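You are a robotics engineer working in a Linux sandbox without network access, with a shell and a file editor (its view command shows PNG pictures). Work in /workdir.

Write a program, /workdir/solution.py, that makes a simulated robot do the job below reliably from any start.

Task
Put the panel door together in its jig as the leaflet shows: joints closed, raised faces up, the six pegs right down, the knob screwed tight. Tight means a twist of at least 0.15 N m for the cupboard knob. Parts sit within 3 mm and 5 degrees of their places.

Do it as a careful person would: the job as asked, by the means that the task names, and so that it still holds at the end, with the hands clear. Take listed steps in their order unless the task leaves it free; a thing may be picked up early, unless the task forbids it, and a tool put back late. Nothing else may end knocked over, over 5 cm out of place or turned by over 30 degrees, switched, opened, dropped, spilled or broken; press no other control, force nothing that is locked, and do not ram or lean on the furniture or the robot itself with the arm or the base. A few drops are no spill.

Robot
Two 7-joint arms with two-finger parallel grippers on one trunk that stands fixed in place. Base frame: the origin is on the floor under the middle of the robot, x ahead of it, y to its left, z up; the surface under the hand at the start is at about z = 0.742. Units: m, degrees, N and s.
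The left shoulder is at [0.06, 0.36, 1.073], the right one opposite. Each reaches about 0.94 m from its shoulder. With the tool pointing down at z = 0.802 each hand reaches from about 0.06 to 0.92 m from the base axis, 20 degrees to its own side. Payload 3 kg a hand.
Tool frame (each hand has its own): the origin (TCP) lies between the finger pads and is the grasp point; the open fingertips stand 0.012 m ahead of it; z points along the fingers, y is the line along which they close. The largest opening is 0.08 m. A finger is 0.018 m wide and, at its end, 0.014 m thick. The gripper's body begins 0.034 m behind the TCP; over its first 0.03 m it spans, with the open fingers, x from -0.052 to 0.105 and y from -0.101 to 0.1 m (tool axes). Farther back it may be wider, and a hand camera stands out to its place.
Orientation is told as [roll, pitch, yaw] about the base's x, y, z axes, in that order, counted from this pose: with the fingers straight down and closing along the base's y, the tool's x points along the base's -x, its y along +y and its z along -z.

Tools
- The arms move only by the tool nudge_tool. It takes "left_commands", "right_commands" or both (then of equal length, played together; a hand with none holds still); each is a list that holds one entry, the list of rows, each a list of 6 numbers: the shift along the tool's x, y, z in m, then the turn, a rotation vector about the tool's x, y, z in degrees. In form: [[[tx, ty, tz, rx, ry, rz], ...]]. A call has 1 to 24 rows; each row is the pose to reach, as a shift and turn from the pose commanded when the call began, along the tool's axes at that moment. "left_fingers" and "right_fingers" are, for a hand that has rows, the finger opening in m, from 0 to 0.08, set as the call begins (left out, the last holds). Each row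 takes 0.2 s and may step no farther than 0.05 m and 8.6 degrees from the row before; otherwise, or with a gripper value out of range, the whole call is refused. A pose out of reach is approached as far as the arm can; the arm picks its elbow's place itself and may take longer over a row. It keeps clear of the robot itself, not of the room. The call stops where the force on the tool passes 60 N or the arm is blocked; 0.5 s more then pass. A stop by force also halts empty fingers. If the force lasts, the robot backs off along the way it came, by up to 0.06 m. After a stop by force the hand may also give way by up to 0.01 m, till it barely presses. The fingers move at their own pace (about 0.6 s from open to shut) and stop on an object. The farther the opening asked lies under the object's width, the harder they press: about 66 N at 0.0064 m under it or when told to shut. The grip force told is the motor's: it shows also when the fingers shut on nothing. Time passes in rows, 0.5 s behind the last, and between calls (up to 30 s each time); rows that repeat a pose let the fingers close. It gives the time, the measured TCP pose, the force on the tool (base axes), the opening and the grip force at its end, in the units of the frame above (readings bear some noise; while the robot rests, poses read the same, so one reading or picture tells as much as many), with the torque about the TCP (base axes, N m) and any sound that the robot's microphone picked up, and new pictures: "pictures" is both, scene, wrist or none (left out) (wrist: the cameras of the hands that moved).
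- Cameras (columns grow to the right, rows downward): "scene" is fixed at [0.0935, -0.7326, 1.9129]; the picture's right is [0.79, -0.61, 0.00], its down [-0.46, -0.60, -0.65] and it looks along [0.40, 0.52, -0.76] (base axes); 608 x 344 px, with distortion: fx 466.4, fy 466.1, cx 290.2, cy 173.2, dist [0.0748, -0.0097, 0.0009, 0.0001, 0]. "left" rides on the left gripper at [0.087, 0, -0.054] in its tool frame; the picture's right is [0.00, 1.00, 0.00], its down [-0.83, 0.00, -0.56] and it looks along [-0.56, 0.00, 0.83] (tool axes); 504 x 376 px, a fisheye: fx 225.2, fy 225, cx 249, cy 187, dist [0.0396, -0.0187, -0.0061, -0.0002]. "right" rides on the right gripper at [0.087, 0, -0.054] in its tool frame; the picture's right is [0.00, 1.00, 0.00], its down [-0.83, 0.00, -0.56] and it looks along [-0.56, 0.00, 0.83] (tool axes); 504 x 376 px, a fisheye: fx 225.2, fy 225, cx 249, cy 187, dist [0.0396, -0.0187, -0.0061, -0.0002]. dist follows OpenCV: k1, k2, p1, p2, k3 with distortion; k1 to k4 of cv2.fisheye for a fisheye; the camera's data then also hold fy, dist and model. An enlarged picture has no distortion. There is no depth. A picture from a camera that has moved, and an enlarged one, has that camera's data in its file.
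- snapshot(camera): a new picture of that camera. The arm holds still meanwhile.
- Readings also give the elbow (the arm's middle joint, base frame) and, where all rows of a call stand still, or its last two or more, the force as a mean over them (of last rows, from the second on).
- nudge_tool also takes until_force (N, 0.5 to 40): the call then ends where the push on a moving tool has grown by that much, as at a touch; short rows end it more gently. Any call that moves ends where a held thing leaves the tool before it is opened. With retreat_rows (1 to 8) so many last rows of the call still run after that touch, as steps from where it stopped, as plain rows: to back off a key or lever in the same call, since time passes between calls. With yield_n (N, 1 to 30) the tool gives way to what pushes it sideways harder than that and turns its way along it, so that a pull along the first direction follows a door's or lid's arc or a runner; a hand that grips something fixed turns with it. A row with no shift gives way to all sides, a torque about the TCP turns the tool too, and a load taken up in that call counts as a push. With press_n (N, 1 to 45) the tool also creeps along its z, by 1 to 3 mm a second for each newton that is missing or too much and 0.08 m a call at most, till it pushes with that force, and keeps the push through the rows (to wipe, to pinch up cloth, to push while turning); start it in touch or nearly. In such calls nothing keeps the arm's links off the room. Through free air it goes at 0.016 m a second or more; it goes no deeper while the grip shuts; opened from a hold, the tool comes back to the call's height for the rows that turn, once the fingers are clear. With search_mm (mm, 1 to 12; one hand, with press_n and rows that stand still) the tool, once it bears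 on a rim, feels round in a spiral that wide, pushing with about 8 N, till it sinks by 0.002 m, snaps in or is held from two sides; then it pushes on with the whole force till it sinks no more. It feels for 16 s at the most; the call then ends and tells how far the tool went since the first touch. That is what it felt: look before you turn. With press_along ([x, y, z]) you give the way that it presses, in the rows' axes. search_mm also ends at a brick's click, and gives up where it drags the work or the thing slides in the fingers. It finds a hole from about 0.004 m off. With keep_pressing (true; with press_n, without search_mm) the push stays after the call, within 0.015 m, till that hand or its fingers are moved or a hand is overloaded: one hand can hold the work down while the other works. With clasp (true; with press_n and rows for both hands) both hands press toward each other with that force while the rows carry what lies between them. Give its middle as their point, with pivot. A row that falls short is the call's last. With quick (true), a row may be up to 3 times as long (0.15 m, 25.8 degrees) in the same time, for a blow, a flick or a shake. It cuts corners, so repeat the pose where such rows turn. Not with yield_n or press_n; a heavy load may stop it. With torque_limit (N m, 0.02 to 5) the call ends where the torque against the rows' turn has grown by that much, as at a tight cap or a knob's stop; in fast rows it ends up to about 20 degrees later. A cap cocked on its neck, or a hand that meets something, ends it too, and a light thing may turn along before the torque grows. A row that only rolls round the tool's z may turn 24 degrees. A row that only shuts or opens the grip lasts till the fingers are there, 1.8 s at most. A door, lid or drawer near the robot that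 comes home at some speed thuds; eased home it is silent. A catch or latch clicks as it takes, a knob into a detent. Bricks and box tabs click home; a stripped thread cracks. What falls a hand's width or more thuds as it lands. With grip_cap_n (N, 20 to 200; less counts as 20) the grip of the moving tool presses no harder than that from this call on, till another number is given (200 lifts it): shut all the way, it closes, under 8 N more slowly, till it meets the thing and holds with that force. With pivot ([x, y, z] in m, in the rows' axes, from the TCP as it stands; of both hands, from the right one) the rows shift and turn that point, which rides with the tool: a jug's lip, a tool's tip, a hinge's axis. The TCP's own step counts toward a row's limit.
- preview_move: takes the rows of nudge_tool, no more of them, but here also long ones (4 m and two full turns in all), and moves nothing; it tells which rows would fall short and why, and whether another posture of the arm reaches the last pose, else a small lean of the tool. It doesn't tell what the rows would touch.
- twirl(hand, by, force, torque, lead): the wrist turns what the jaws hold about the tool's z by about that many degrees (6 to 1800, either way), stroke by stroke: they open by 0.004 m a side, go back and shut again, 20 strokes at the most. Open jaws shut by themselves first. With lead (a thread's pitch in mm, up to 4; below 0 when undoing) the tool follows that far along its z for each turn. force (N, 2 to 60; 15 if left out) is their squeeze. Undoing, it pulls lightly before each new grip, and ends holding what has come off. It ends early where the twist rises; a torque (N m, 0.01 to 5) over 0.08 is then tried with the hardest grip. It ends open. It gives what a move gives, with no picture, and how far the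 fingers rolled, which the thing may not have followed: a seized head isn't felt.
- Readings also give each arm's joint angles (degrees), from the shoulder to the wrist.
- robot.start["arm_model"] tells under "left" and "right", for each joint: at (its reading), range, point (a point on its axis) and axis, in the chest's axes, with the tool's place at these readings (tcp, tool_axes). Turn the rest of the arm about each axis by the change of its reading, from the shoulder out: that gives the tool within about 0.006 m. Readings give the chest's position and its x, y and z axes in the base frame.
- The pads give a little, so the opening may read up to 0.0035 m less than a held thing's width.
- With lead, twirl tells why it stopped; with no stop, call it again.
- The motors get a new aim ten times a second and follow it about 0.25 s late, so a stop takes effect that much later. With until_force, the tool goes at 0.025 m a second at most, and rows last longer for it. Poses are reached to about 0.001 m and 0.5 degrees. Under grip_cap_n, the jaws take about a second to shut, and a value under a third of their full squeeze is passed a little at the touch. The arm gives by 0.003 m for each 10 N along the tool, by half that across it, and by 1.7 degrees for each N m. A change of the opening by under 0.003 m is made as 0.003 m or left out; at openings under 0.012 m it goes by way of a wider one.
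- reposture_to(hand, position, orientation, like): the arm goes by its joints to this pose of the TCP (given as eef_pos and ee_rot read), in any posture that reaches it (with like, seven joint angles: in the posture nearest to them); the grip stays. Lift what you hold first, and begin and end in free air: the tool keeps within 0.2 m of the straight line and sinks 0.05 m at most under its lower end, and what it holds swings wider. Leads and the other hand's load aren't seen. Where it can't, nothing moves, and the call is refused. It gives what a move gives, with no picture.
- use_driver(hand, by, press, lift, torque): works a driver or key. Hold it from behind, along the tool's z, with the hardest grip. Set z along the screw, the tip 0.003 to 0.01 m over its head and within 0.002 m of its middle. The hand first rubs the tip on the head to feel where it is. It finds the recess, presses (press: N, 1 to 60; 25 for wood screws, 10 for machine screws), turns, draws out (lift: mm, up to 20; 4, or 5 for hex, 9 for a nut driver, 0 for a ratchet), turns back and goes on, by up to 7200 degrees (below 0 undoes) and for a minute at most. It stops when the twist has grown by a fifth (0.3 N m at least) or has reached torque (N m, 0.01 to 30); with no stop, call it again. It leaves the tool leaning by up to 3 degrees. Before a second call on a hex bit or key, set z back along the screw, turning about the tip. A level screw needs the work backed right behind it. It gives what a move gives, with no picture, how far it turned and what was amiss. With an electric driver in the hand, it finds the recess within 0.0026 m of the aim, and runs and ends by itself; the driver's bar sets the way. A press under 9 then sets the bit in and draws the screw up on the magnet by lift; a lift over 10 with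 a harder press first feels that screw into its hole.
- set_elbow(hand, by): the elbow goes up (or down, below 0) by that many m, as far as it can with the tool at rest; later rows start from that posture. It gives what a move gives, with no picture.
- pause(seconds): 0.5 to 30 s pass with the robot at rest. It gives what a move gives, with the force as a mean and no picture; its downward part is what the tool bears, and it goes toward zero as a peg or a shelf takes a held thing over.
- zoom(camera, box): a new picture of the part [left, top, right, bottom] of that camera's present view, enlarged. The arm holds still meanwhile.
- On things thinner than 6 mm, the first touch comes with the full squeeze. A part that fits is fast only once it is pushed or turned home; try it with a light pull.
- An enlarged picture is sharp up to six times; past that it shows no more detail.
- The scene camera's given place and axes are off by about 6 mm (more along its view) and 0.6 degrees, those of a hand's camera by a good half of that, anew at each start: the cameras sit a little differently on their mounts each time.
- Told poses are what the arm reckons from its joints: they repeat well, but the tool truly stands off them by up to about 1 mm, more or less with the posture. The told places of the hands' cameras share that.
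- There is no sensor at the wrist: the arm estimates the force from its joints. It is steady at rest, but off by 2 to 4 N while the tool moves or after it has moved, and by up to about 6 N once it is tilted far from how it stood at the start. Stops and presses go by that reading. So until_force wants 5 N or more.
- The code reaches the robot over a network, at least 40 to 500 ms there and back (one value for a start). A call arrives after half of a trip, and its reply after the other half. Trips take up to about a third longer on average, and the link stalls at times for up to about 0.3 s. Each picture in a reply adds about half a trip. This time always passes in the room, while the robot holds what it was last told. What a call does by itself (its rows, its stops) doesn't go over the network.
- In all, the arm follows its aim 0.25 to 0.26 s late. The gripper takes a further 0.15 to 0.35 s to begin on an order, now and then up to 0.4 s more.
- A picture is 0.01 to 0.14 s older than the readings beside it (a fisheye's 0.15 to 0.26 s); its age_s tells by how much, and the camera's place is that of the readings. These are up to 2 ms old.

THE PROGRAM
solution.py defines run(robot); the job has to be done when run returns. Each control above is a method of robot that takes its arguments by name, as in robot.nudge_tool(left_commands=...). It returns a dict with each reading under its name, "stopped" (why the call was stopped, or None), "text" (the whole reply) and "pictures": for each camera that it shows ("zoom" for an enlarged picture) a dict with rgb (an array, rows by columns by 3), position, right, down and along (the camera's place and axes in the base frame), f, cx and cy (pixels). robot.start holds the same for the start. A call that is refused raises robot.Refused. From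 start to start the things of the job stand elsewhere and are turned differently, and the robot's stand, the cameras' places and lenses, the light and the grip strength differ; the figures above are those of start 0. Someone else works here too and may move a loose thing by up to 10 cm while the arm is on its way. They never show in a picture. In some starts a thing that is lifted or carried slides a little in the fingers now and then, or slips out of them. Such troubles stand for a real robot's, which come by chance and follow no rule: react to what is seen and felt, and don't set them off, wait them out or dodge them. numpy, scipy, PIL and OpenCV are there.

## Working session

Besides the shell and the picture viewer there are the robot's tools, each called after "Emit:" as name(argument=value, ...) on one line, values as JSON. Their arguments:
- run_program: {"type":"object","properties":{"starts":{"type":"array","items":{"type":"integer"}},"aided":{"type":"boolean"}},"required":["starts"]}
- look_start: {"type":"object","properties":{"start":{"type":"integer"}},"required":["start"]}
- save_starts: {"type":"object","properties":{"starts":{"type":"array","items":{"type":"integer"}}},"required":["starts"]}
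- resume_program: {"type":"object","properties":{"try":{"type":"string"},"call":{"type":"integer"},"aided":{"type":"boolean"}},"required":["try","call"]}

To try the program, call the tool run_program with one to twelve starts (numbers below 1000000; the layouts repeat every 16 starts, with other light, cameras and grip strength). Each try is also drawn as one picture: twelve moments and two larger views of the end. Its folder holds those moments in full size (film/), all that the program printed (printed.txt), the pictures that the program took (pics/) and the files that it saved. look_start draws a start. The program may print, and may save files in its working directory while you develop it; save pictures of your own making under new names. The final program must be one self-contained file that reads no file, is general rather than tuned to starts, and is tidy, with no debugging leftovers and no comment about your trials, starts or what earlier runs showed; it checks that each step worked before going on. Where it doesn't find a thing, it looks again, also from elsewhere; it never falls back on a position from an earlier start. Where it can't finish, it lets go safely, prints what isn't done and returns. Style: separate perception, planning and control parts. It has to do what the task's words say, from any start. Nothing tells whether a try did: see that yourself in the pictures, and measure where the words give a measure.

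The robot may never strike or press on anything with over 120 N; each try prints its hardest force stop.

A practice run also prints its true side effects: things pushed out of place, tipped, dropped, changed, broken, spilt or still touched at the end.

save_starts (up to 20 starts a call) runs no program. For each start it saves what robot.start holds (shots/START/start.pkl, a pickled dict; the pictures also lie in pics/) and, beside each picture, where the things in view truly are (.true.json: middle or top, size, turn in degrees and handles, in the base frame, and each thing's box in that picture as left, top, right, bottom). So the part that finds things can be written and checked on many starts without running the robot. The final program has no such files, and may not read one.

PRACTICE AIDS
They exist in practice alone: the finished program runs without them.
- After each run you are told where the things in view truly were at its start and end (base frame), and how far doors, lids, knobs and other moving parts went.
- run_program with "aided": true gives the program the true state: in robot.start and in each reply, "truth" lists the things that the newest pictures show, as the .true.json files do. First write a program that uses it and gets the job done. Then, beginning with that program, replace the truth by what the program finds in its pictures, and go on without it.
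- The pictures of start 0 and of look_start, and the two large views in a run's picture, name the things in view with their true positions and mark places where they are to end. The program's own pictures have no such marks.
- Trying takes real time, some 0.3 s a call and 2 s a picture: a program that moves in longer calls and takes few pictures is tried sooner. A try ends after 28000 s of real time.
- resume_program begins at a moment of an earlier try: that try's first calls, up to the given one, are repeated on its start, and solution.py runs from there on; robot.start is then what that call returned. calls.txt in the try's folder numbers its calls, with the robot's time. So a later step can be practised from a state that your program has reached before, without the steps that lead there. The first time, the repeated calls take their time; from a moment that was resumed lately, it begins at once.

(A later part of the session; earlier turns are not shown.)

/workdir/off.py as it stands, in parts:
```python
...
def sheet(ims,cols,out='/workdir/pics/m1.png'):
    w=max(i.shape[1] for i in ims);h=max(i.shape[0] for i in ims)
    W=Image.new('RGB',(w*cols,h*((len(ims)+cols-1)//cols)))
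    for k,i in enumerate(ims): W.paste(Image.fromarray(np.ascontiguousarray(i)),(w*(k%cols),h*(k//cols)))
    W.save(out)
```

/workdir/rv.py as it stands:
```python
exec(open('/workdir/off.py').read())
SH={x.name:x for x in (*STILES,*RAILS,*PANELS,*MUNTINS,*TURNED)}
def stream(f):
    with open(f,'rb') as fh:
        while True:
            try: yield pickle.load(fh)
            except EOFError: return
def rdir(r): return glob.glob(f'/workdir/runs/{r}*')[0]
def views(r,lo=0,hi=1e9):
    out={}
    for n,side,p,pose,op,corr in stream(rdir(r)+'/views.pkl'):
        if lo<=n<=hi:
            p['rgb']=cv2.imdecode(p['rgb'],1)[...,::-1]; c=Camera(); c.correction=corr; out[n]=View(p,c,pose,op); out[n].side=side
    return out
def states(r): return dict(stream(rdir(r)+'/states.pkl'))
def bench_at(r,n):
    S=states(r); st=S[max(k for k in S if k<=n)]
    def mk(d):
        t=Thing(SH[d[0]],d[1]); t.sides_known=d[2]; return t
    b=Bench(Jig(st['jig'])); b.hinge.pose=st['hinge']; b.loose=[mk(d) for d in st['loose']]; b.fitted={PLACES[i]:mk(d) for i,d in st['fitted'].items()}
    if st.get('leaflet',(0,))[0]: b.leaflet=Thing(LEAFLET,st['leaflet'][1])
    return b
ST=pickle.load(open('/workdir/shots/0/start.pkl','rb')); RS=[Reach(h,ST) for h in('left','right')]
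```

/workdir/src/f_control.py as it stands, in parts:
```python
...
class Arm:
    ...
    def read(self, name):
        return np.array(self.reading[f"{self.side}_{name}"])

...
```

```bash
cd /workdir && sed -n 16,368p src/e_plan.py
```

```text
class Solid:
    """The boxes of some things in the base frame."""

    def __init__(self, things):
        self.centres = np.concatenate([apply(t.pose, t.shape.boxes.mean(2)) for t in things])
        self.halves = np.concatenate([np.diff(t.shape.boxes) / 2 * t.pose[:3, :3].T for t in things])

    def gap(self, other):
        return self.gaps(other).min()

    def gaps(self, other):
        """For each box, the gap to the other solid along the best separating axis; below 0 where they overlap."""
        a, b = np.broadcast_arrays(self.halves[:, None], other.halves[None])
        crossed = np.cross(unit(a)[:, :, :, None], unit(b)[:, :, None]).reshape(*a.shape[:2], 9, 3)
        halves = np.concatenate([a, b], 2)
        axes = unit(np.concatenate([halves, crossed + 1e-6], 2))
        apart = np.abs(axes @ (self.centres[:, None] - other.centres[None])[..., None])[..., 0]
        return (apart - np.abs(axes @ halves.swapaxes(2, 3)).sum(3)).max(2).min(1)


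class Room:
    """Tells where the hand fits between the things on the bench, apart from those that it works on.

    The fingertips may come close to the floor, which is all that lies lower than these.
    """

    def __init__(self, bench, *without):
        self.solid = Solid([bench.jig.board, bench.jig.table, *bench.scene(*without)])
        tops = self.solid.centres[:, 2] + np.abs(self.solid.halves[..., 2]).sum(1)
        self.floor = tops < max([bench.jig.level] + [thing.middle[2] for thing in without[:1]]) + MM
        self.headroom = bench.jig.level + 0.14

    def fits(self, tool, opening, margin):
        fingers, body = Solid([Thing(fingers_shape(opening), tool)]), Solid([Thing(HAND_BODY, tool)])
        return ((self.solid.gaps(fingers) > np.where(self.floor, 0.5 * MM, margin)).all()
                and self.solid.gap(body) > margin + 2 * MM)

    def admits(self, tool, opening, margin):
        """Whether the hand can come down to this pose from above."""
        return all(self.fits(backed_off(tool, distance * MM), opening, margin) for distance in (0, 25, 60))


def backed_off(tool, distance):
    """The tool moved up, as steeply as it can be while staying astride what it has between its fingers."""
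    return shifted(tool, square_to(UP, tool[:3, 1]) * distance)


def pointing_down(yaw, lean=0.0):
    """A tool orientation; lean swings the fingertips away from the camera's side."""
    return yawed(yaw) @ turn([0, -lean * DEG, 0]) @ POINTING_DOWN


def fingertip_drop(rotation):
    """How far the lowest corner of a fingertip lies under the TCP."""
    return FINGER_HALF_WIDTH * abs(rotation[2, 0]) - FINGERTIP * rotation[2, 2]


class Reach:
    """Which tool poses one arm takes with ease, with its elbow up."""

    def __init__(self, side, start):
        model = start["arm_model"][side]
        points = np.array(model["point"])
        self.side = side
        self.sign = 1 if side == "left" else -1
        self.shoulder = points[0] + start["chest position"]
        self.upper_arm, self.forearm = np.linalg.norm(points[[3, 4]] - points[[0, 3]], axis=1)
        hand = model["tcp"] - points[5]
        self.hand_length = abs(hand @ model["axis"][6])
        self.wrist_offset = np.sqrt(hand @ hand - self.hand_length ** 2)
        self.roll_middle = np.mean(model["range"][6]) * -np.sign(hand @ model["axis"][6])

    def bearing(self, point):
        return heading(point - self.shoulder)

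    def posture(self, tool):
        """Stretch of the arm (1 is straight), bend of the wrist, and its roll from mid-range."""
        axis = tool[:3, 2]
        flange = tool[:3, 3] - self.hand_length * axis - self.shoulder
        outward = square_to(flange, axis)
        wrist = flange - self.wrist_offset * outward
        span = np.linalg.norm(wrist)
        cosine = (self.forearm ** 2 + span ** 2 - self.upper_arm ** 2) / (2 * self.forearm * span)
        bend = angle_between(wrist / span, axis) - np.arccos(min(cosine, 1)) / DEG
        roll = heading(-outward @ tool[:3, :2])
        return span / (self.upper_arm + self.forearm), bend, wrapped(roll - self.roll_middle)

    def strain(self, tool):
        """0 for an easy pose, more near the arm's limits, and infinite beyond them."""
        stretch, bend, roll = self.posture(tool)
        strains = [ramp(stretch, 0.92, 0.985), ramp(stretch, 0.42, 0.32), ramp(bend, 15, -10), ramp(abs(roll), 110, 156)]
        return 2 * sum(np.square(strains)) if max(strains) < 1 else np.inf

    def between(self, start, goal):
        """Poses on the straight way to the goal, turning the way round that the wrist can."""
        swings = [swing(-UP, pose[:3, 2]) for pose in (start, goal)]
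        yaws = [heading(turn(-tilt) @ -pose[:3, 0]) for tilt, pose in zip(swings, (start, goal))]
        expected = np.diff([self.posture(pose)[2] + self.bearing(pose[:3, 3]) for pose in (start, goal)])[0]
        yaw = expected + wrapped(yaws[1] - yaws[0] - expected)
        shift, tilt = goal[:3, 3] - start[:3, 3], swings[1] - swings[0]
        count = int(max(np.linalg.norm(shift) / 0.04, (abs(yaw) + np.linalg.norm(tilt) / DEG) / 7.5)) + 1
        return [frame(start[:3, 3] + part * shift, turn(swings[0] + part * tilt) @ pointing_down(yaws[0] + part * yaw))
                for part in np.arange(1, count + 1) / count]


def plan_route(reach, start, goal, room, opening, load=None):
    """Up, across and down again, no higher than needed; load is a thing posed in the tool frame."""
    lowest = min(max(start[2, 3], goal[2, 3]), room.headroom if room else np.inf)
    for rise in np.array([0, 15, 30, 50, 80, 130, 200]) * MM:
        height = lowest + rise
        first, last = (shifted(pose, UP * max(height - pose[2, 3], 0)) for pose in (start, goal))
        across = reach.between(first, last)
        halfway = [shifted(b, (a - b)[:3, 3] / 2) for a, b in zip([first] + across, across)]
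        poses = across + halfway
        if room is None or all(room.fits(pose, opening, 8 * MM) for pose in poses) and not (
                load and room.solid.gap(Solid([Thing(load.shape, pose @ load.pose) for pose in poses])) < 10 * MM):
            break
    up = reach.between(start, first) + [first] if height > start[2, 3] + 3 * MM else []
    down = [last] + reach.between(last, goal) if height > goal[2, 3] + 3 * MM else [goal]
    return up + across + down


def grasp_at(point, closing, down, lean, width, cost):
    sideways = np.cross(closing, down)
    return Grasp(frame(point, turn(-closing * lean * DEG) @ np.array([sideways, closing, down]).T), width, cost)


def flat_grasps(shape):
    """Grasps across the width of a part that lies on a face, in the part's frame."""
    clearances = (3, 6) if shape in PANELS else (5, 7.5)
    room = min(np.diff(shape.boxes[0])[:, 0] @ shape.along / 2 - 14 * MM, 45 * MM)
    options = itertools.product((1, -1), (0, 10, -10, 20, -20, -30, -40), np.linspace(-room, room, 7), clearances)
    for flip, lean, offset, clearance in options:
        point = shape.along * offset + UP * (clearance * MM + fingertip_drop(pointing_down(0, lean)))
        cost = abs(lean) / 20 + abs(offset) / (30 * MM) + clearance / 3
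        yield grasp_at(point, flip * shape.across, -UP, lean, shape.size @ shape.across, cost)


def edgewise_grasps(thing):
    """Grasps across the thickness of a flat part that stands on a long edge."""
    shape = thing.shape
    down = shape.across * -np.sign(thing.pose[2, :3] @ shape.across)
    for flip, lean, offset in itertools.product((1, -1), (0, 15, -15), (0, 20, -20)):
        point = shape.middle - down * (shape.size @ shape.across / 2 + 2 * MM) + shape.along * offset * MM
        yield grasp_at(point, flip * UP, down, lean, shape.boxes[0, 2, 1], (abs(lean) + abs(offset)) / 20)


def upright_grasps(shape, leans=(0, 10, -10, 20, -20, -30, -40)):
    """Grasps from above, with the thing's upper edge well within the pads, where it cannot jam at their rear edge."""
    height = 37 * MM if shape is PEG else 21 * MM
    for yaw, lean in itertools.product(range(0, 360, 15), leans):
        yield grasp_at(UP * height, yawed(yaw)[:, 1], -UP, lean, shape.size[0], abs(lean) / 20)


def toppled_grasps(thing):
    """Grasps of a peg or knob on its side; those that are well aslant can also stand it up."""
    shape, up = thing.shape, thing.pose[2, :3]
    across = unit(np.cross(up, UP))
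    heights = (33, 27, 20, 13) if shape is PEG else (20,)
    grasps = [grasp_at(UP * height * MM, flip * across, -UP, lean, shape.size[0], abs(lean) / 40 + (heights[0] - height) / 6)
              for height in heights for flip in (1, -1) for lean in range(-100, 101, 5 if height > 20 or shape is KNOB else 10)]
    if shape is PEG:
        grasps += [grasp_at(shape.middle + across * offset * MM, flip * UP, -up, 0, shape.height, 5 + abs(offset) / 5)
                   for flip in (1, -1) for offset in (0, 3, -3, 6, -6)]
    for grasp in grasps:
        tool = thing.pose @ grasp.pose
        for clearance in (1, 3.5, 6) if grasp.width == PEG.height else (1,) if tool[2, 2] < -0.5 else ():
            too_low = fingertip_drop(tool[:3, :3]) + clearance * MM - (tool[2, 3] - thing.cloud[:, 2].min())
            yield Grasp(grasp.pose @ frame([0, 0, min(too_low / tool[2, 2], 0)]), grasp.width, grasp.cost + clearance)


def grasps_of(thing):
    if thing.shape in TURNED:
        return list(toppled_grasps(thing) if thing.toppled else upright_grasps(thing.shape))
    return list(edgewise_grasps(thing) if thing.toppled else flat_grasps(thing.shape))


def alike(shape, pose):
    """The poses, turned about the vertical, in which the shape looks the same as in this one."""
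    step = 360 if pose[2, 2] < 0.99 else 30 if shape in TURNED else 180 if shape.reversible else 360
    return [pose @ frame(rotation=yawed(yaw)) for yaw in range(0, 360, step)]


def holds(bench, reaches, thing, grasps, room, spare):
    """The ways to take the thing with this much to spare beside it: (cost, reach, grasp)."""
    for reach, grasp in itertools.product(reaches, grasps_of(thing) if grasps is None else grasps):
        tool = thing.pose @ grasp.pose
        cost = grasp.cost + reach.strain(tool) + np.linalg.norm(tool[:3, 3] - reach.shoulder) + 0.1 * reaches.index(reach)
        cost += sum(2 * np.exp(-np.square((tool - hold) * [3, 3, 3, 60]).sum()) for hold in bench.failed_holds)
        if cost < np.inf and room.admits(tool, grasp.width + 2 * spare, 0.5 * spare):
            yield cost, reach, grasp


def hemmed_in(bench, reaches, thing, *without):
    return not any(holds(bench, reaches, thing, None, Room(bench, thing, *without), SPARES[-1]))


def plan_transfer(bench, reaches, thing, goals, grasps=None, without=()):
    """The easiest way for one hand to take the thing and set it in one of the goal poses, or None."""
    room = Room(bench, thing, *without)
    goals = [pose for goal in goals for pose in alike(thing.shape, goal)]
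    for spare in SPARES:
        options = []
        for (cost, reach, grasp), goal in itertools.product(holds(bench, reaches, thing, grasps, room, spare), goals):
            change = (goal - thing.pose) @ grasp.pose
            cost += 3 * np.linalg.norm(change[:3, 3]) + 0.2 * np.linalg.norm(change[:3, 0]) + 10 * goal[2, 3]
            options.append((cost, Transfer(thing, reach, grasp, grasp.width + 2 * spare, goal)))
        least, best = np.inf, None
        for cost, transfer in sorted(options, key=lambda option: option[0]):
            if cost < least:
                target = transfer.goal @ transfer.grasp.pose
                cost += transfer.reach.strain(target)
                if cost < least and room.admits(target, transfer.opening, 0.5 * spare):
                    least, best = cost, transfer
        if best:
            return best
    return None


def tipping(thing):
    """The pose, over a spot, from which a part that is held on edge falls on its lower face."""
    shape = thing.shape
    width, thickness = shape.size @ shape.across, shape.boxes[0, 2, 1]
    lower = shape.across * -np.sign(thing.pose[2, :3] @ shape.across)
    return turned_about(frame(), lower * width / 2, np.cross(UP, lower) * (np.arctan2(width, thickness) - 6 * DEG))


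def free_spots(bench, thing, near):
    """Lists of free poses outside the build area: the roomiest list first, and in each the nearest pose."""
    jig, shape = bench.jig, thing.shape
    others, build_area = Solid(bench.scene(thing)), Solid([Thing(BUILD_AREA, jig.pose)])
    foot = np.array(list(itertools.product(*shape.boxes[0]))) * (
        [3, 3, 0] if shape in TURNED else shape.along + 3 * shape.across if thing.toppled else [0.8, 0.8, 0])
    grid = [jig.at(x, y, yaw=yaw) for x in range(-256, 30, 22) for y in range(-418, 419, 22)
            for yaw in ((0,) if shape in TURNED else (0, 45, 90, 135))]
    grid = [pose for pose in grid if jig.board.distance(apply(pose, foot)).max() < MM]
    grid.sort(key=lambda pose: np.linalg.norm(pose[:3, 3] - near))
    solids = [Solid([Thing(shape, pose)]) for pose in grid]
    gaps = [solid.gap(others) if solid.gap(build_area) > 0 else 0.0 for solid in solids]
    free = [[pose for pose, gap in zip(grid, gaps) if gap > elbow_room * MM] for elbow_room in (35, 20, 6)]
    return [poses[:12] + poses[12::1 + len(poses) // 20] for poses in free]


def free_holder_holes(bench):
    holes = [bench.jig.at(*hole) for hole in HOLDER_HOLES]
    return [hole for hole in holes if all(thing.distance(apply(hole, [PEG.middle]))[0] > 8 * MM for thing in bench.loose)]


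def parking_poses(bench, thing, near):
    """Lists of poses in which the thing can be let go out of the way, the most desirable list first."""
    tiers = free_spots(bench, thing, near)
    turns = [frame(rotation=yawed(yaw)) for yaw in range(0, 360, 45 if thing.shape in TURNED else 180)]
    if thing.shape not in TURNED:
        ways = [shifted(tipping(thing), UP * rise * MM) for rise in (0, 6, 12, 18)] if thing.toppled else [frame()]
        return [[spot @ yaw @ way for spot in spots for yaw in turns] for way in ways for spots in tiers]
    as_it_lies = shifted(thing.pose, -np.array([*thing.middle[:2], thing.cloud[:, 2].min()]))
    kinds = [[frame()], [yaw @ as_it_lies for yaw in turns if thing.toppled]]
    lists = [[spot @ way for spot in spots for way in ways] for spots in tiers for ways in kinds]
    return [free_holder_holes(bench)] * (thing.shape is PEG) + lists


def plan_parking(bench, reaches, thing):
    """How to set the thing aside, the right way up if that can be done; or None."""
    transfers = (plan_transfer(bench, reaches, thing, poses) for poses in parking_poses(bench, thing, thing.middle))
    return next(filter(None, transfers), None)


def plan_relay(bench, reaches, thing, goal, grasps):
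    """How to bring the thing to a spot from where it can be taken to its goal; or None."""
    half_way = (thing.middle + bench.jig.at(-250, 0)[:3, 3]) / 2
    for pose in sum(parking_poses(bench, thing, half_way), [])[:400]:
        transfer = plan_transfer(bench, reaches, thing, [pose])
        if transfer and plan_transfer(bench, reaches, Thing(thing.shape, pose), [goal], grasps, [thing]):
            return transfer
    return None


def plan_clearing(bench, reaches, thing):
    """How to set aside the nearest neighbour of a thing that is hemmed in; or None."""
    gaps = {other: Solid([other]).gap(Solid([thing])) for other in bench.loose if other is not thing}
    transfers = (plan_parking(bench, reaches, other) for other in sorted(gaps, key=gaps.get) if gaps[other] < 30 * MM)
    return next(filter(None, transfers), None)


def plan_shove(bench, reaches, thing):
    """How to push a thing that is hemmed in to where the fingers get round it; or None."""
    others = Solid(bench.scene(thing))
    least_gap = min(others.gap(Solid([thing])), 3 * MM) - MM
    yaw = heading(thing.pose[:3, 2 if thing.toppled else 0])
    for length, way in itertools.product(np.array([25, 50, 75, 100]) * MM, (0, 90, 180, 270, 45, 135, 225, 315)):
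        direction = yawed(yaw + way)[:, 0]
        path = [Thing(thing.shape, shifted(thing.pose, direction * part)) for part in np.linspace(0, length, 5)]
        end = path[-1]
        if (bench.jig.ground(end.middle + 20 * MM * direction) == bench.jig.ground(thing.middle)
                and others.gap(Solid(path)) > least_gap and not hemmed_in(bench, reaches, end, thing)):
            push = plan_push(bench, reaches, thing, direction, length, 0.0)
            if push:
                return push
    return None


def pusher_opening(shape):
    """How far apart the fingertips are set to push this part."""
    return 0.0 if shape in RAILS else min(shape.size[1] - 54 * MM, WIDEST_OPENING)


def corridor(jig, place):
    """The space that a part and the fingers sweep as it is set down and brought home."""
    if place.shape in TURNED:
        return Solid([Thing(Shape("corridor", [(-22, 22, -22, 22, 20, 50)]), jig.at(place.x, place.y))])
    half_x, half_y = place.shape.size[:2] / 2 / MM
    fingers = pusher_opening(place.shape) / 2 / MM + 28
    boxes = [(place.start - half_x, place.x + half_x, place.y - half_y, place.y + half_y, 0, 50),
             (place.start - half_x - 24, place.start, place.y - fingers, place.y + fingers, 0, 50)]
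    if place.shape in RAILS:
        boxes.append((place.start - 30, place.start + 30, place.y - half_y - 24, place.y + half_y + 24, 0, 50))
    return Solid([Thing(Shape("corridor", boxes), jig.pose)])


def things_in_the_way(bench, place, thing):
    """The loose things that lie on the thing, or where it has to pass."""
    others, solid = [other for other in bench.loose if other is not thing], Solid([thing])
    on_top = [other for other in others if other.middle[2] > thing.middle[2] + 4 * MM and solid.gap(Solid([other])) < MM]
    return on_top + [other for other in others if corridor(bench.jig, place).gap(Solid([other])) < 4 * MM]


def plan_push(bench, reaches, thing, direction, length, opening):
    """How to push the thing this far with the fingertips; or None. A fitted part takes the whole door along."""
    room, solid, options = Room(bench, thing), Solid([thing]), []
    way_past_others, height = (0.0, 8 * MM) if thing in bench.fitted.values() else (length, 5 * MM)
    behind = thing.middle + direction * (((thing.cloud - thing.middle) @ direction).min() - 40 * MM)
    for reach, flip, lean in itertools.product(reaches, (1, -1), (0, 8, 16, 24, -12, -24)):
        rotation = pointing_down(heading(direction * flip), lean * flip)
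        start = frame([*behind[:2], thing.cloud[:, 2].min() + height + fingertip_drop(rotation)], rotation)
        for _ in range(4):
            start = shifted(start, direction * solid.gap(Solid([Thing(fingers_shape(opening), start)])))
        stroke = [shifted(start, direction * distance) for distance in np.linspace(-RUN_UP, way_past_others, 6)]
        cost = max(map(reach.strain, stroke)) + max(lean / 20, -lean / 5) + 0.5 * reaches.index(reach)
        if cost < np.inf and all(room.admits(pose, opening, 1.5 * MM) for pose in stroke):
            options.append((cost, Push(thing, reach, start, opening, direction, length)))
    return min(options, key=lambda option: option[0])[1] if options else None


def plan_press(bench, reaches, peg, seat, tool):
    """A reach and a pose, turned little from the tool's, with the shut fingertips on the seated peg; or None."""
    room, head, options = Room(bench, peg), apply(seat, UP * PEG.height), []
    for reach, yaw, lean in itertools.product(reaches, range(-180, 180, 30), (0, 15, -15, -30, -40)):
        rotation = pointing_down(heading(tool[:3, 1]) - 90 + yaw, lean)
        pose = frame(head - rotation @ [np.sign(lean) * FINGER_HALF_WIDTH, 0, FINGERTIP], rotation)
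        cost = reach.strain(pose) + abs(lean) / 15 + abs(yaw) / 300 + 2 * reaches.index(reach)
        if cost < np.inf and room.admits(pose, 0.0, 3 * MM):
            options.append((cost, reach, pose))
    return min(options, key=lambda option: option[0])[1:] if options else None
```

```bash
cd /workdir && awk -F'[][ ]' '$2>=327 && $2<=362' runs/030_start127/log.txt | grep -v joints | cut -c1-170; awk -F'[][ ]' '$2>=159 && $2<=204' runs/030_start121/log.txt | grep -v joints | cut -c1-170; awk -F'[][ ]' '$2>=445 && $2<=475' runs/030_start119/log.txt | grep -v joints | cut -c1-420;  awk -F'[][ ]' '$2>=630' runs/030_start114/log.txt | grep -v joints | cut -c1-170; python - <<'E'
exec(open('rv.py').read())
ims=[]
for r,lo,hi in (('030_start127',332,348),('030_start121',164,180)):
    V=views(r,lo,hi); Z=[v for v in V.values() if not v.fisheye]
    for v in Z[:3]: ims.append(cv2.resize(v.rgb.clip(0,255).astype(np.uint8)[::-1,::-1],(480,480),interpolation=cv2.INTER_AREA))
sheet(ims,3)
E
```

```text
[327 618s] PRACTICE DROP short panel 6 13 [-100.8  -57.6   42.3]
[331 626s] SETBACK the short panel slipped out of the fingers
[332 627s] FIND AGAIN ['short panel']
[348 648s]    found short panel@[-101.4  -59.8    0. ] yaw -0.1 tilt 0 s0.84 
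[348 648s] LINE_UP short panel@[-101.4  -59.8    0. ] yaw -0.1 tilt 0 s0.84 ->(-94,77)
[348 648s] MAKE_ROOM short panel@[-101.4  -59.8    0. ] yaw -0.1 tilt 0 s0.84
[348 648s] SETBACK the short panel cannot be got at
[349 652s] FIND AGAIN ['short panel']
[361 662s]    found short panel@[-101.3  -59.4    0. ] yaw 0.2 tilt 0 s0.73 
[361 662s] LINE_UP short panel@[-101.3  -59.4    0. ] yaw 0.2 tilt 0 s0.73 ->(-94,77)
[361 662s] MAKE_ROOM short panel@[-101.3  -59.4    0. ] yaw 0.2 tilt 0 s0.73
[361 662s] SETBACK the short panel cannot be got at
[362 667s] FIND AGAIN ['short panel']
[159 248s] PRACTICE DROP end rail 12 18 [-104.5  -13.7   42.1]
[163 255s] SETBACK the end rail slipped out of the fingers
[164 256s] FIND AGAIN ['end rail']
[180 276s]    found end rail@[-103.3  -21.8    0. ] yaw 173.2 tilt 0 s0.90 
[180 276s] LINE_UP end rail@[-103.3  -21.8    0. ] yaw 173.2 tilt 0 s0.90 ->(-58,-130)
[180 276s] MAKE_ROOM end rail@[-103.3  -21.8    0. ] yaw 173.2 tilt 0 s0.90
[180 276s] SETBACK the end rail cannot be got at
[181 280s] FIND AGAIN ['end rail']
[195 290s]    found end rail@[-103.4  -21.8    0. ] yaw 173.2 tilt 0 s0.89 groove?
[195 290s] GROOVE end rail@[-103.4  -21.8    0. ] yaw 173.2 tilt 0 s0.89
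[199 300s]    refit end rail@[-102.8  -21.6    0. ] yaw 173.3 tilt 0 s0.86 moved [0.6 0.2 0. ] [0. 0. 0.]
[203 309s]    refit end rail@[-103.3  -22.1    0. ] yaw 173.2 tilt 0 s0.88 moved [-0.5 -0.5  0. ] [ 0.  0. -0.]
[203 309s] LINE_UP end rail@[-103.3  -22.1    0. ] yaw 173.2 tilt 0 s0.88 ->(-58,-130)
[203 309s] MAKE_ROOM end rail@[-103.3  -22.1    0. ] yaw 173.2 tilt 0 s0.88
[203 309s] SETBACK the end rail cannot be got at
[204 312s] FIND AGAIN ['end rail']
[446 738s]    feel False left [ 0.  -0.4 -0.4] F [-1.8 -0.3  1.3]
[451 744s]    refit knob stile@[-166.3   -1.2    0. ] yaw 0.2 tilt 0 s0.92 moved [-0.3 -0.8  0. ] [0.  0.  0.2]
[451 744s] PUSH_HOME knob stile@[-166.3   -1.2    0. ] yaw 0.2 tilt 0 s0.92 ->(-134,0)
[454 750s]    feel False left [ 0.4 -0.3 -0. ] F [-0.1  0.3  0.4]
[455 752s]     nudge_tool right  {'until_force': 7} F [ 0.3 -0.7  0.9] stops so far: 1, the hardest at 60 N | stopped in row 1 (right hand): the force on the tool passed its limit at 60 N (the readings are from after the stop); the commanded pose is now the measured one
[455 752s]    feel True left [30.  -0.4 -0.8] F [ 0.3 -0.7  0.9]
[456 753s]    feel True left [23.6 -1.  -0.5] F [ 0.8  0.7 -0.6]
[457 755s]    feel True left [ 6.9 -0.1 -1.1] F [-0.3 -0.1  1.1]
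[462 760s]    refit end rail@[ -58.9 -130.3    0. ] yaw -179.9 tilt 0 s0.55 moved [-1.3  0.1  0. ] [ 0.   0.  -0.1]
[462 760s]    refit knob stile@[-135.3   -0.7    0. ] yaw 0.3 tilt 0 s0.94 moved [3.1 0.5 0. ] [0. 0. 0.]
[462 760s] SETBACK the knob stile did not go home
[463 762s] FIND AGAIN []
[463 762s] PUSH_HOME knob stile@[-135.3   -0.7    0. ] yaw 0.3 tilt 0 s0.94 ->(-134,0)
[466 767s]    feel False left [ 0.2 -0.5  0.2] F [-2.2 -0.5  1.7]
[467 768s]    feel False left [ 1.8 -0.1 -0. ] F [-5.1 -2.8  4.4]
[472 773s]    refit end rail@[ -58.1 -130.4    0. ] yaw 180.0 tilt 0 s0.59 moved [ 0.9 -0.   0. ] [ 0.   0.  -0.1]
[472 773s]    refit knob stile@[-133.6   -0.9    0. ] yaw 0.0 tilt 0 s0.89 moved [ 0.4 -0.2  0. ] [ 0.   0.  -0.3]
[472 773s] DONE knob stile@[-133.6   -0.9    0. ] yaw 0.0 tilt 0 s0.89
[472 773s] START_PEG peg@[ 34.  220.9   0. ] yaw 0.7 tilt 0 s0.85 ->(16,-130)
[472 773s]    plan ('left', [0.0, 0.0, 37.0], 'lean', 20, 'open', 24, 'goal', [16.0, -130.0, 8.0])
[631 1019s]    feel False left [0.2 0.2 0.3] F [ 1.5 -0.4  0.6]
[632 1049s]     twirl left the twist at the wrist rose to the torque asked for {'hand': 'left', 'by': 360, 'lead': 1.0, 'torque': 0.24} F [ 0.  -1.4  1.1] fingers rolled:
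[638 1058s]    refit hinge stile@[15.5  0.9  0. ] yaw 0.7 tilt 0 s0.79 moved [ 0.5 -2.2  0. ] [ 0.   0.  -0.4]
[638 1058s]    knob height 0.1
[638 1058s] DONE knob@[-137.9  -44.6   20.1] yaw 1.0 tilt 0 s0.78
[641 1061s]    refit hinge stile@[16.2  0.5  0. ] yaw 0.6 tilt 0 s0.84 moved [ 1.1 -2.2  0. ] [ 0.   0.  -0.4]
[641 1061s] DOOR gap, rack [5.6 1.2]
[644 1068s]    feel False left [ 0.1 -0.5 -0.3] F [0.5 0.1 1. ]
[645 1069s]    feel False left [ 0.3 -0.3 -0.4] F [1.1 1.3 0.5]
[650 1077s]    feel False left [-0.3 -0.   0.2] F [ 0.1 -1.3  0. ]
[651 1079s]    feel True left [5.8 0.2 0.5] F [ 0.   0.3 -1.2]
[652 1080s]    feel False left [ 1.5 -0.1  0.4] F [-5.3 -0.7  0.4]
[657 1084s]    refit hinge stile@[21.1  0.5  0. ] yaw 0.2 tilt 0 s0.86 moved [-0.4  0.8  0. ] [0. 0. 0.]
[657 1084s] DOOR gap, rack [-2.9 -0.8]
```

View /workdir/pics/m1.png

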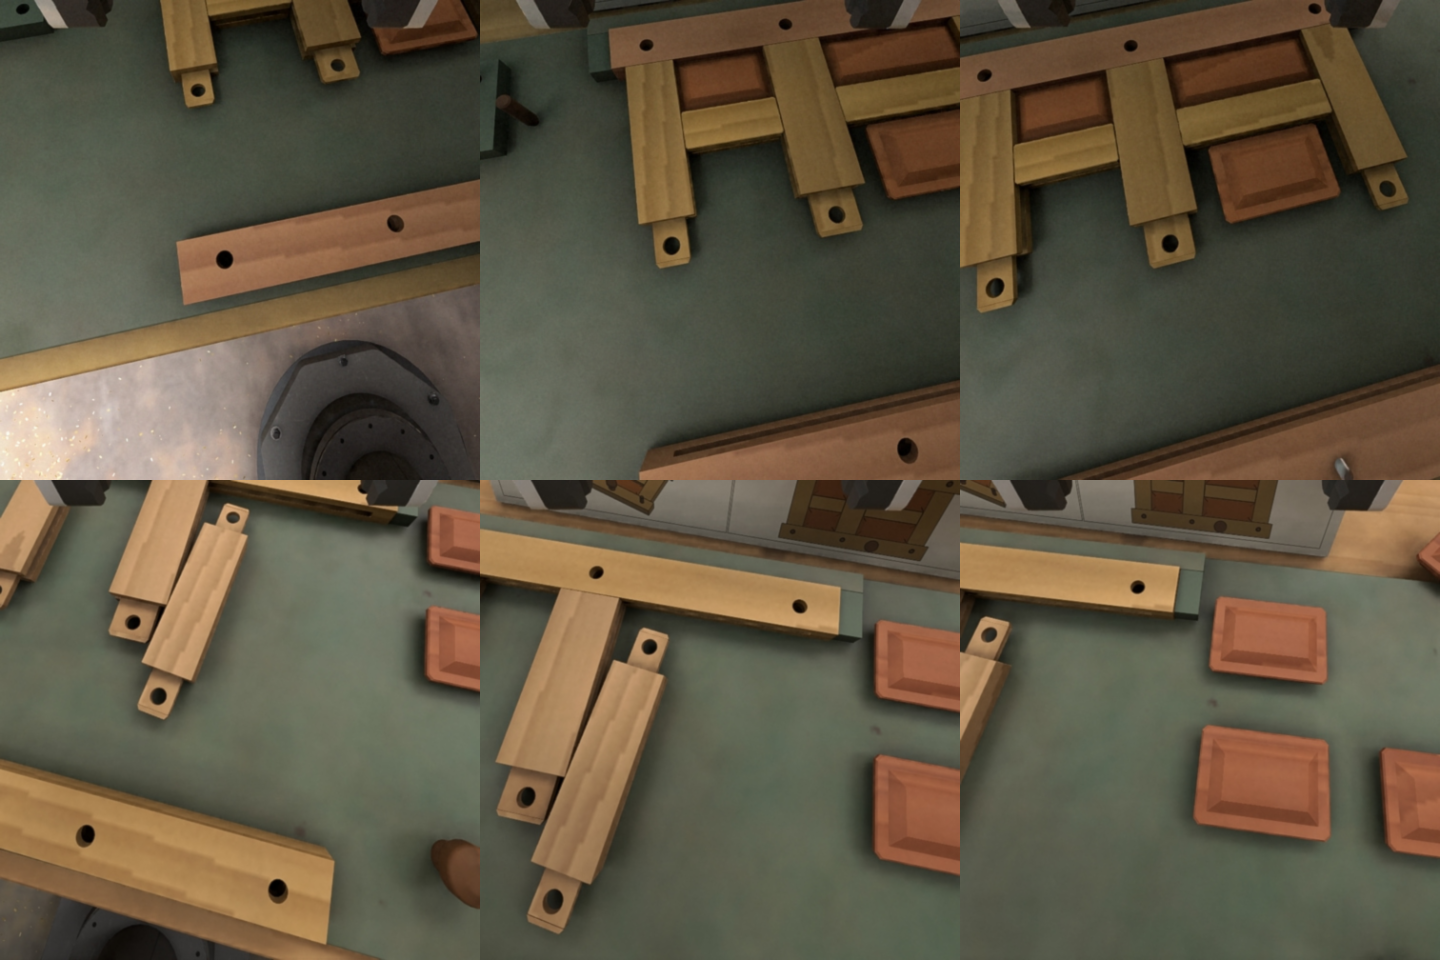

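```bash
cd /workdir && grep -H "passed its" runs/01[5-9]_*/log.txt runs/02[017]_*/log.txt runs/030*/log.txt | sed 's/stopped in row.*limit at/ -> /; s/(the readings.*//' | cut -c6-200; grep -n "plan_press\|plan_shove" src/*.py sim*.py; sed -n 1,14p src/e_plan.py
```

```text
016_start37/log.txt:[449 692s]     nudge_tool right  {'until_force': 9.0} F [ 0.2 -0.1  0.6] stops so far: 1, the hardest at 60 N |  ->  60 N 
017_start54/log.txt:[393 627s]     nudge_tool left  {'until_force': 7} F [-0.2 -0.6 -0.9] stops so far: 1, the hardest at 60 N |  ->  60 N 
017_start54/log.txt:[395 630s]     nudge_tool left  {'until_force': 9} F [ 0.1 -1.  -1.1] stops so far: 2, the hardest at 60 N |  ->  60 N 
017_start58/log.txt:[293 596s]     nudge_tool right  {'until_force': 7} F [-2.1  0.1  2.8] stops so far: 1, the hardest at 60 N |  ->  60 N 
017_start58/log.txt:[385 772s]     nudge_tool right  {'until_force': 8} F [ 0.7  1.5 -0.6] stops so far: 2, the hardest at 60 N |  ->  60 N 
020_start64/log.txt:[289 452s]     nudge_tool left  {'until_force': 9.0} F [0.  0.2 1.1] stops so far: 1, the hardest at 60 N |  ->  60 N 
020_start64/log.txt:[543 809s]     nudge_tool left  {'left_fingers': 0.0} F [ 2.5 -0.9  2.3] stops so far: 2, the hardest at 60 N |  ->  60 N 
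021_start84/log.txt:[393 639s]     nudge_tool left  {'left_fingers': 0.0} F [ 0.9 -3.1  3.7] stops so far: 1, the hardest at 389 N |  ->  389 N 
021_start86/log.txt:[279 461s]     nudge_tool right  {'until_force': 8} F [0.  1.8 1. ] stops so far: 1, the hardest at 60 N |  ->  60 N 
021_start86/log.txt:[402 659s]     nudge_tool left  {'until_force': 9.0} F [-1.3  0.5  2.2] stops so far: 2, the hardest at 60 N |  ->  60 N 
021_start95/log.txt:[512 845s]     nudge_tool left  {'left_fingers': 0.0} F [-1.3  2.1  1.3] stops so far: 1, the hardest at 60 N |  ->  60 N 
030_start119/log.txt:[455 752s]     nudge_tool right  {'until_force': 7} F [ 0.3 -0.7  0.9] stops so far: 1, the hardest at 60 N |  ->  60 N 
src/e_plan.py:300:def plan_shove(bench, reaches, thing):
src/e_plan.py:359:def plan_press(bench, reaches, peg, seat, tool):
src/g_job.py:143:        elif shove := plan_shove(*task):
src/g_job.py:413:        plan = plan_press(self.bench, self.hands.reaches, peg, self.bench.seat(place), self.hands.arm.pose)
# ======================================================================================
# Planning
# ======================================================================================

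HOVER = 0.10
RUN_UP = 4 * MM
SPARES = (7 * MM, 3.5 * MM)
ORBIT = ((-70, 32, 0), (0, 48, 18), (0, 8, -17), (70, 32, 0), (140, 32, 0))
BUILD_AREA = Shape("build area", [(-234, 0, -182, 182, 0, 50)])

Grasp = namedtuple("Grasp", "pose width cost")
Transfer = namedtuple("Transfer", "thing reach grasp opening goal")
Push = namedtuple("Push", "thing reach start opening direction length")
```

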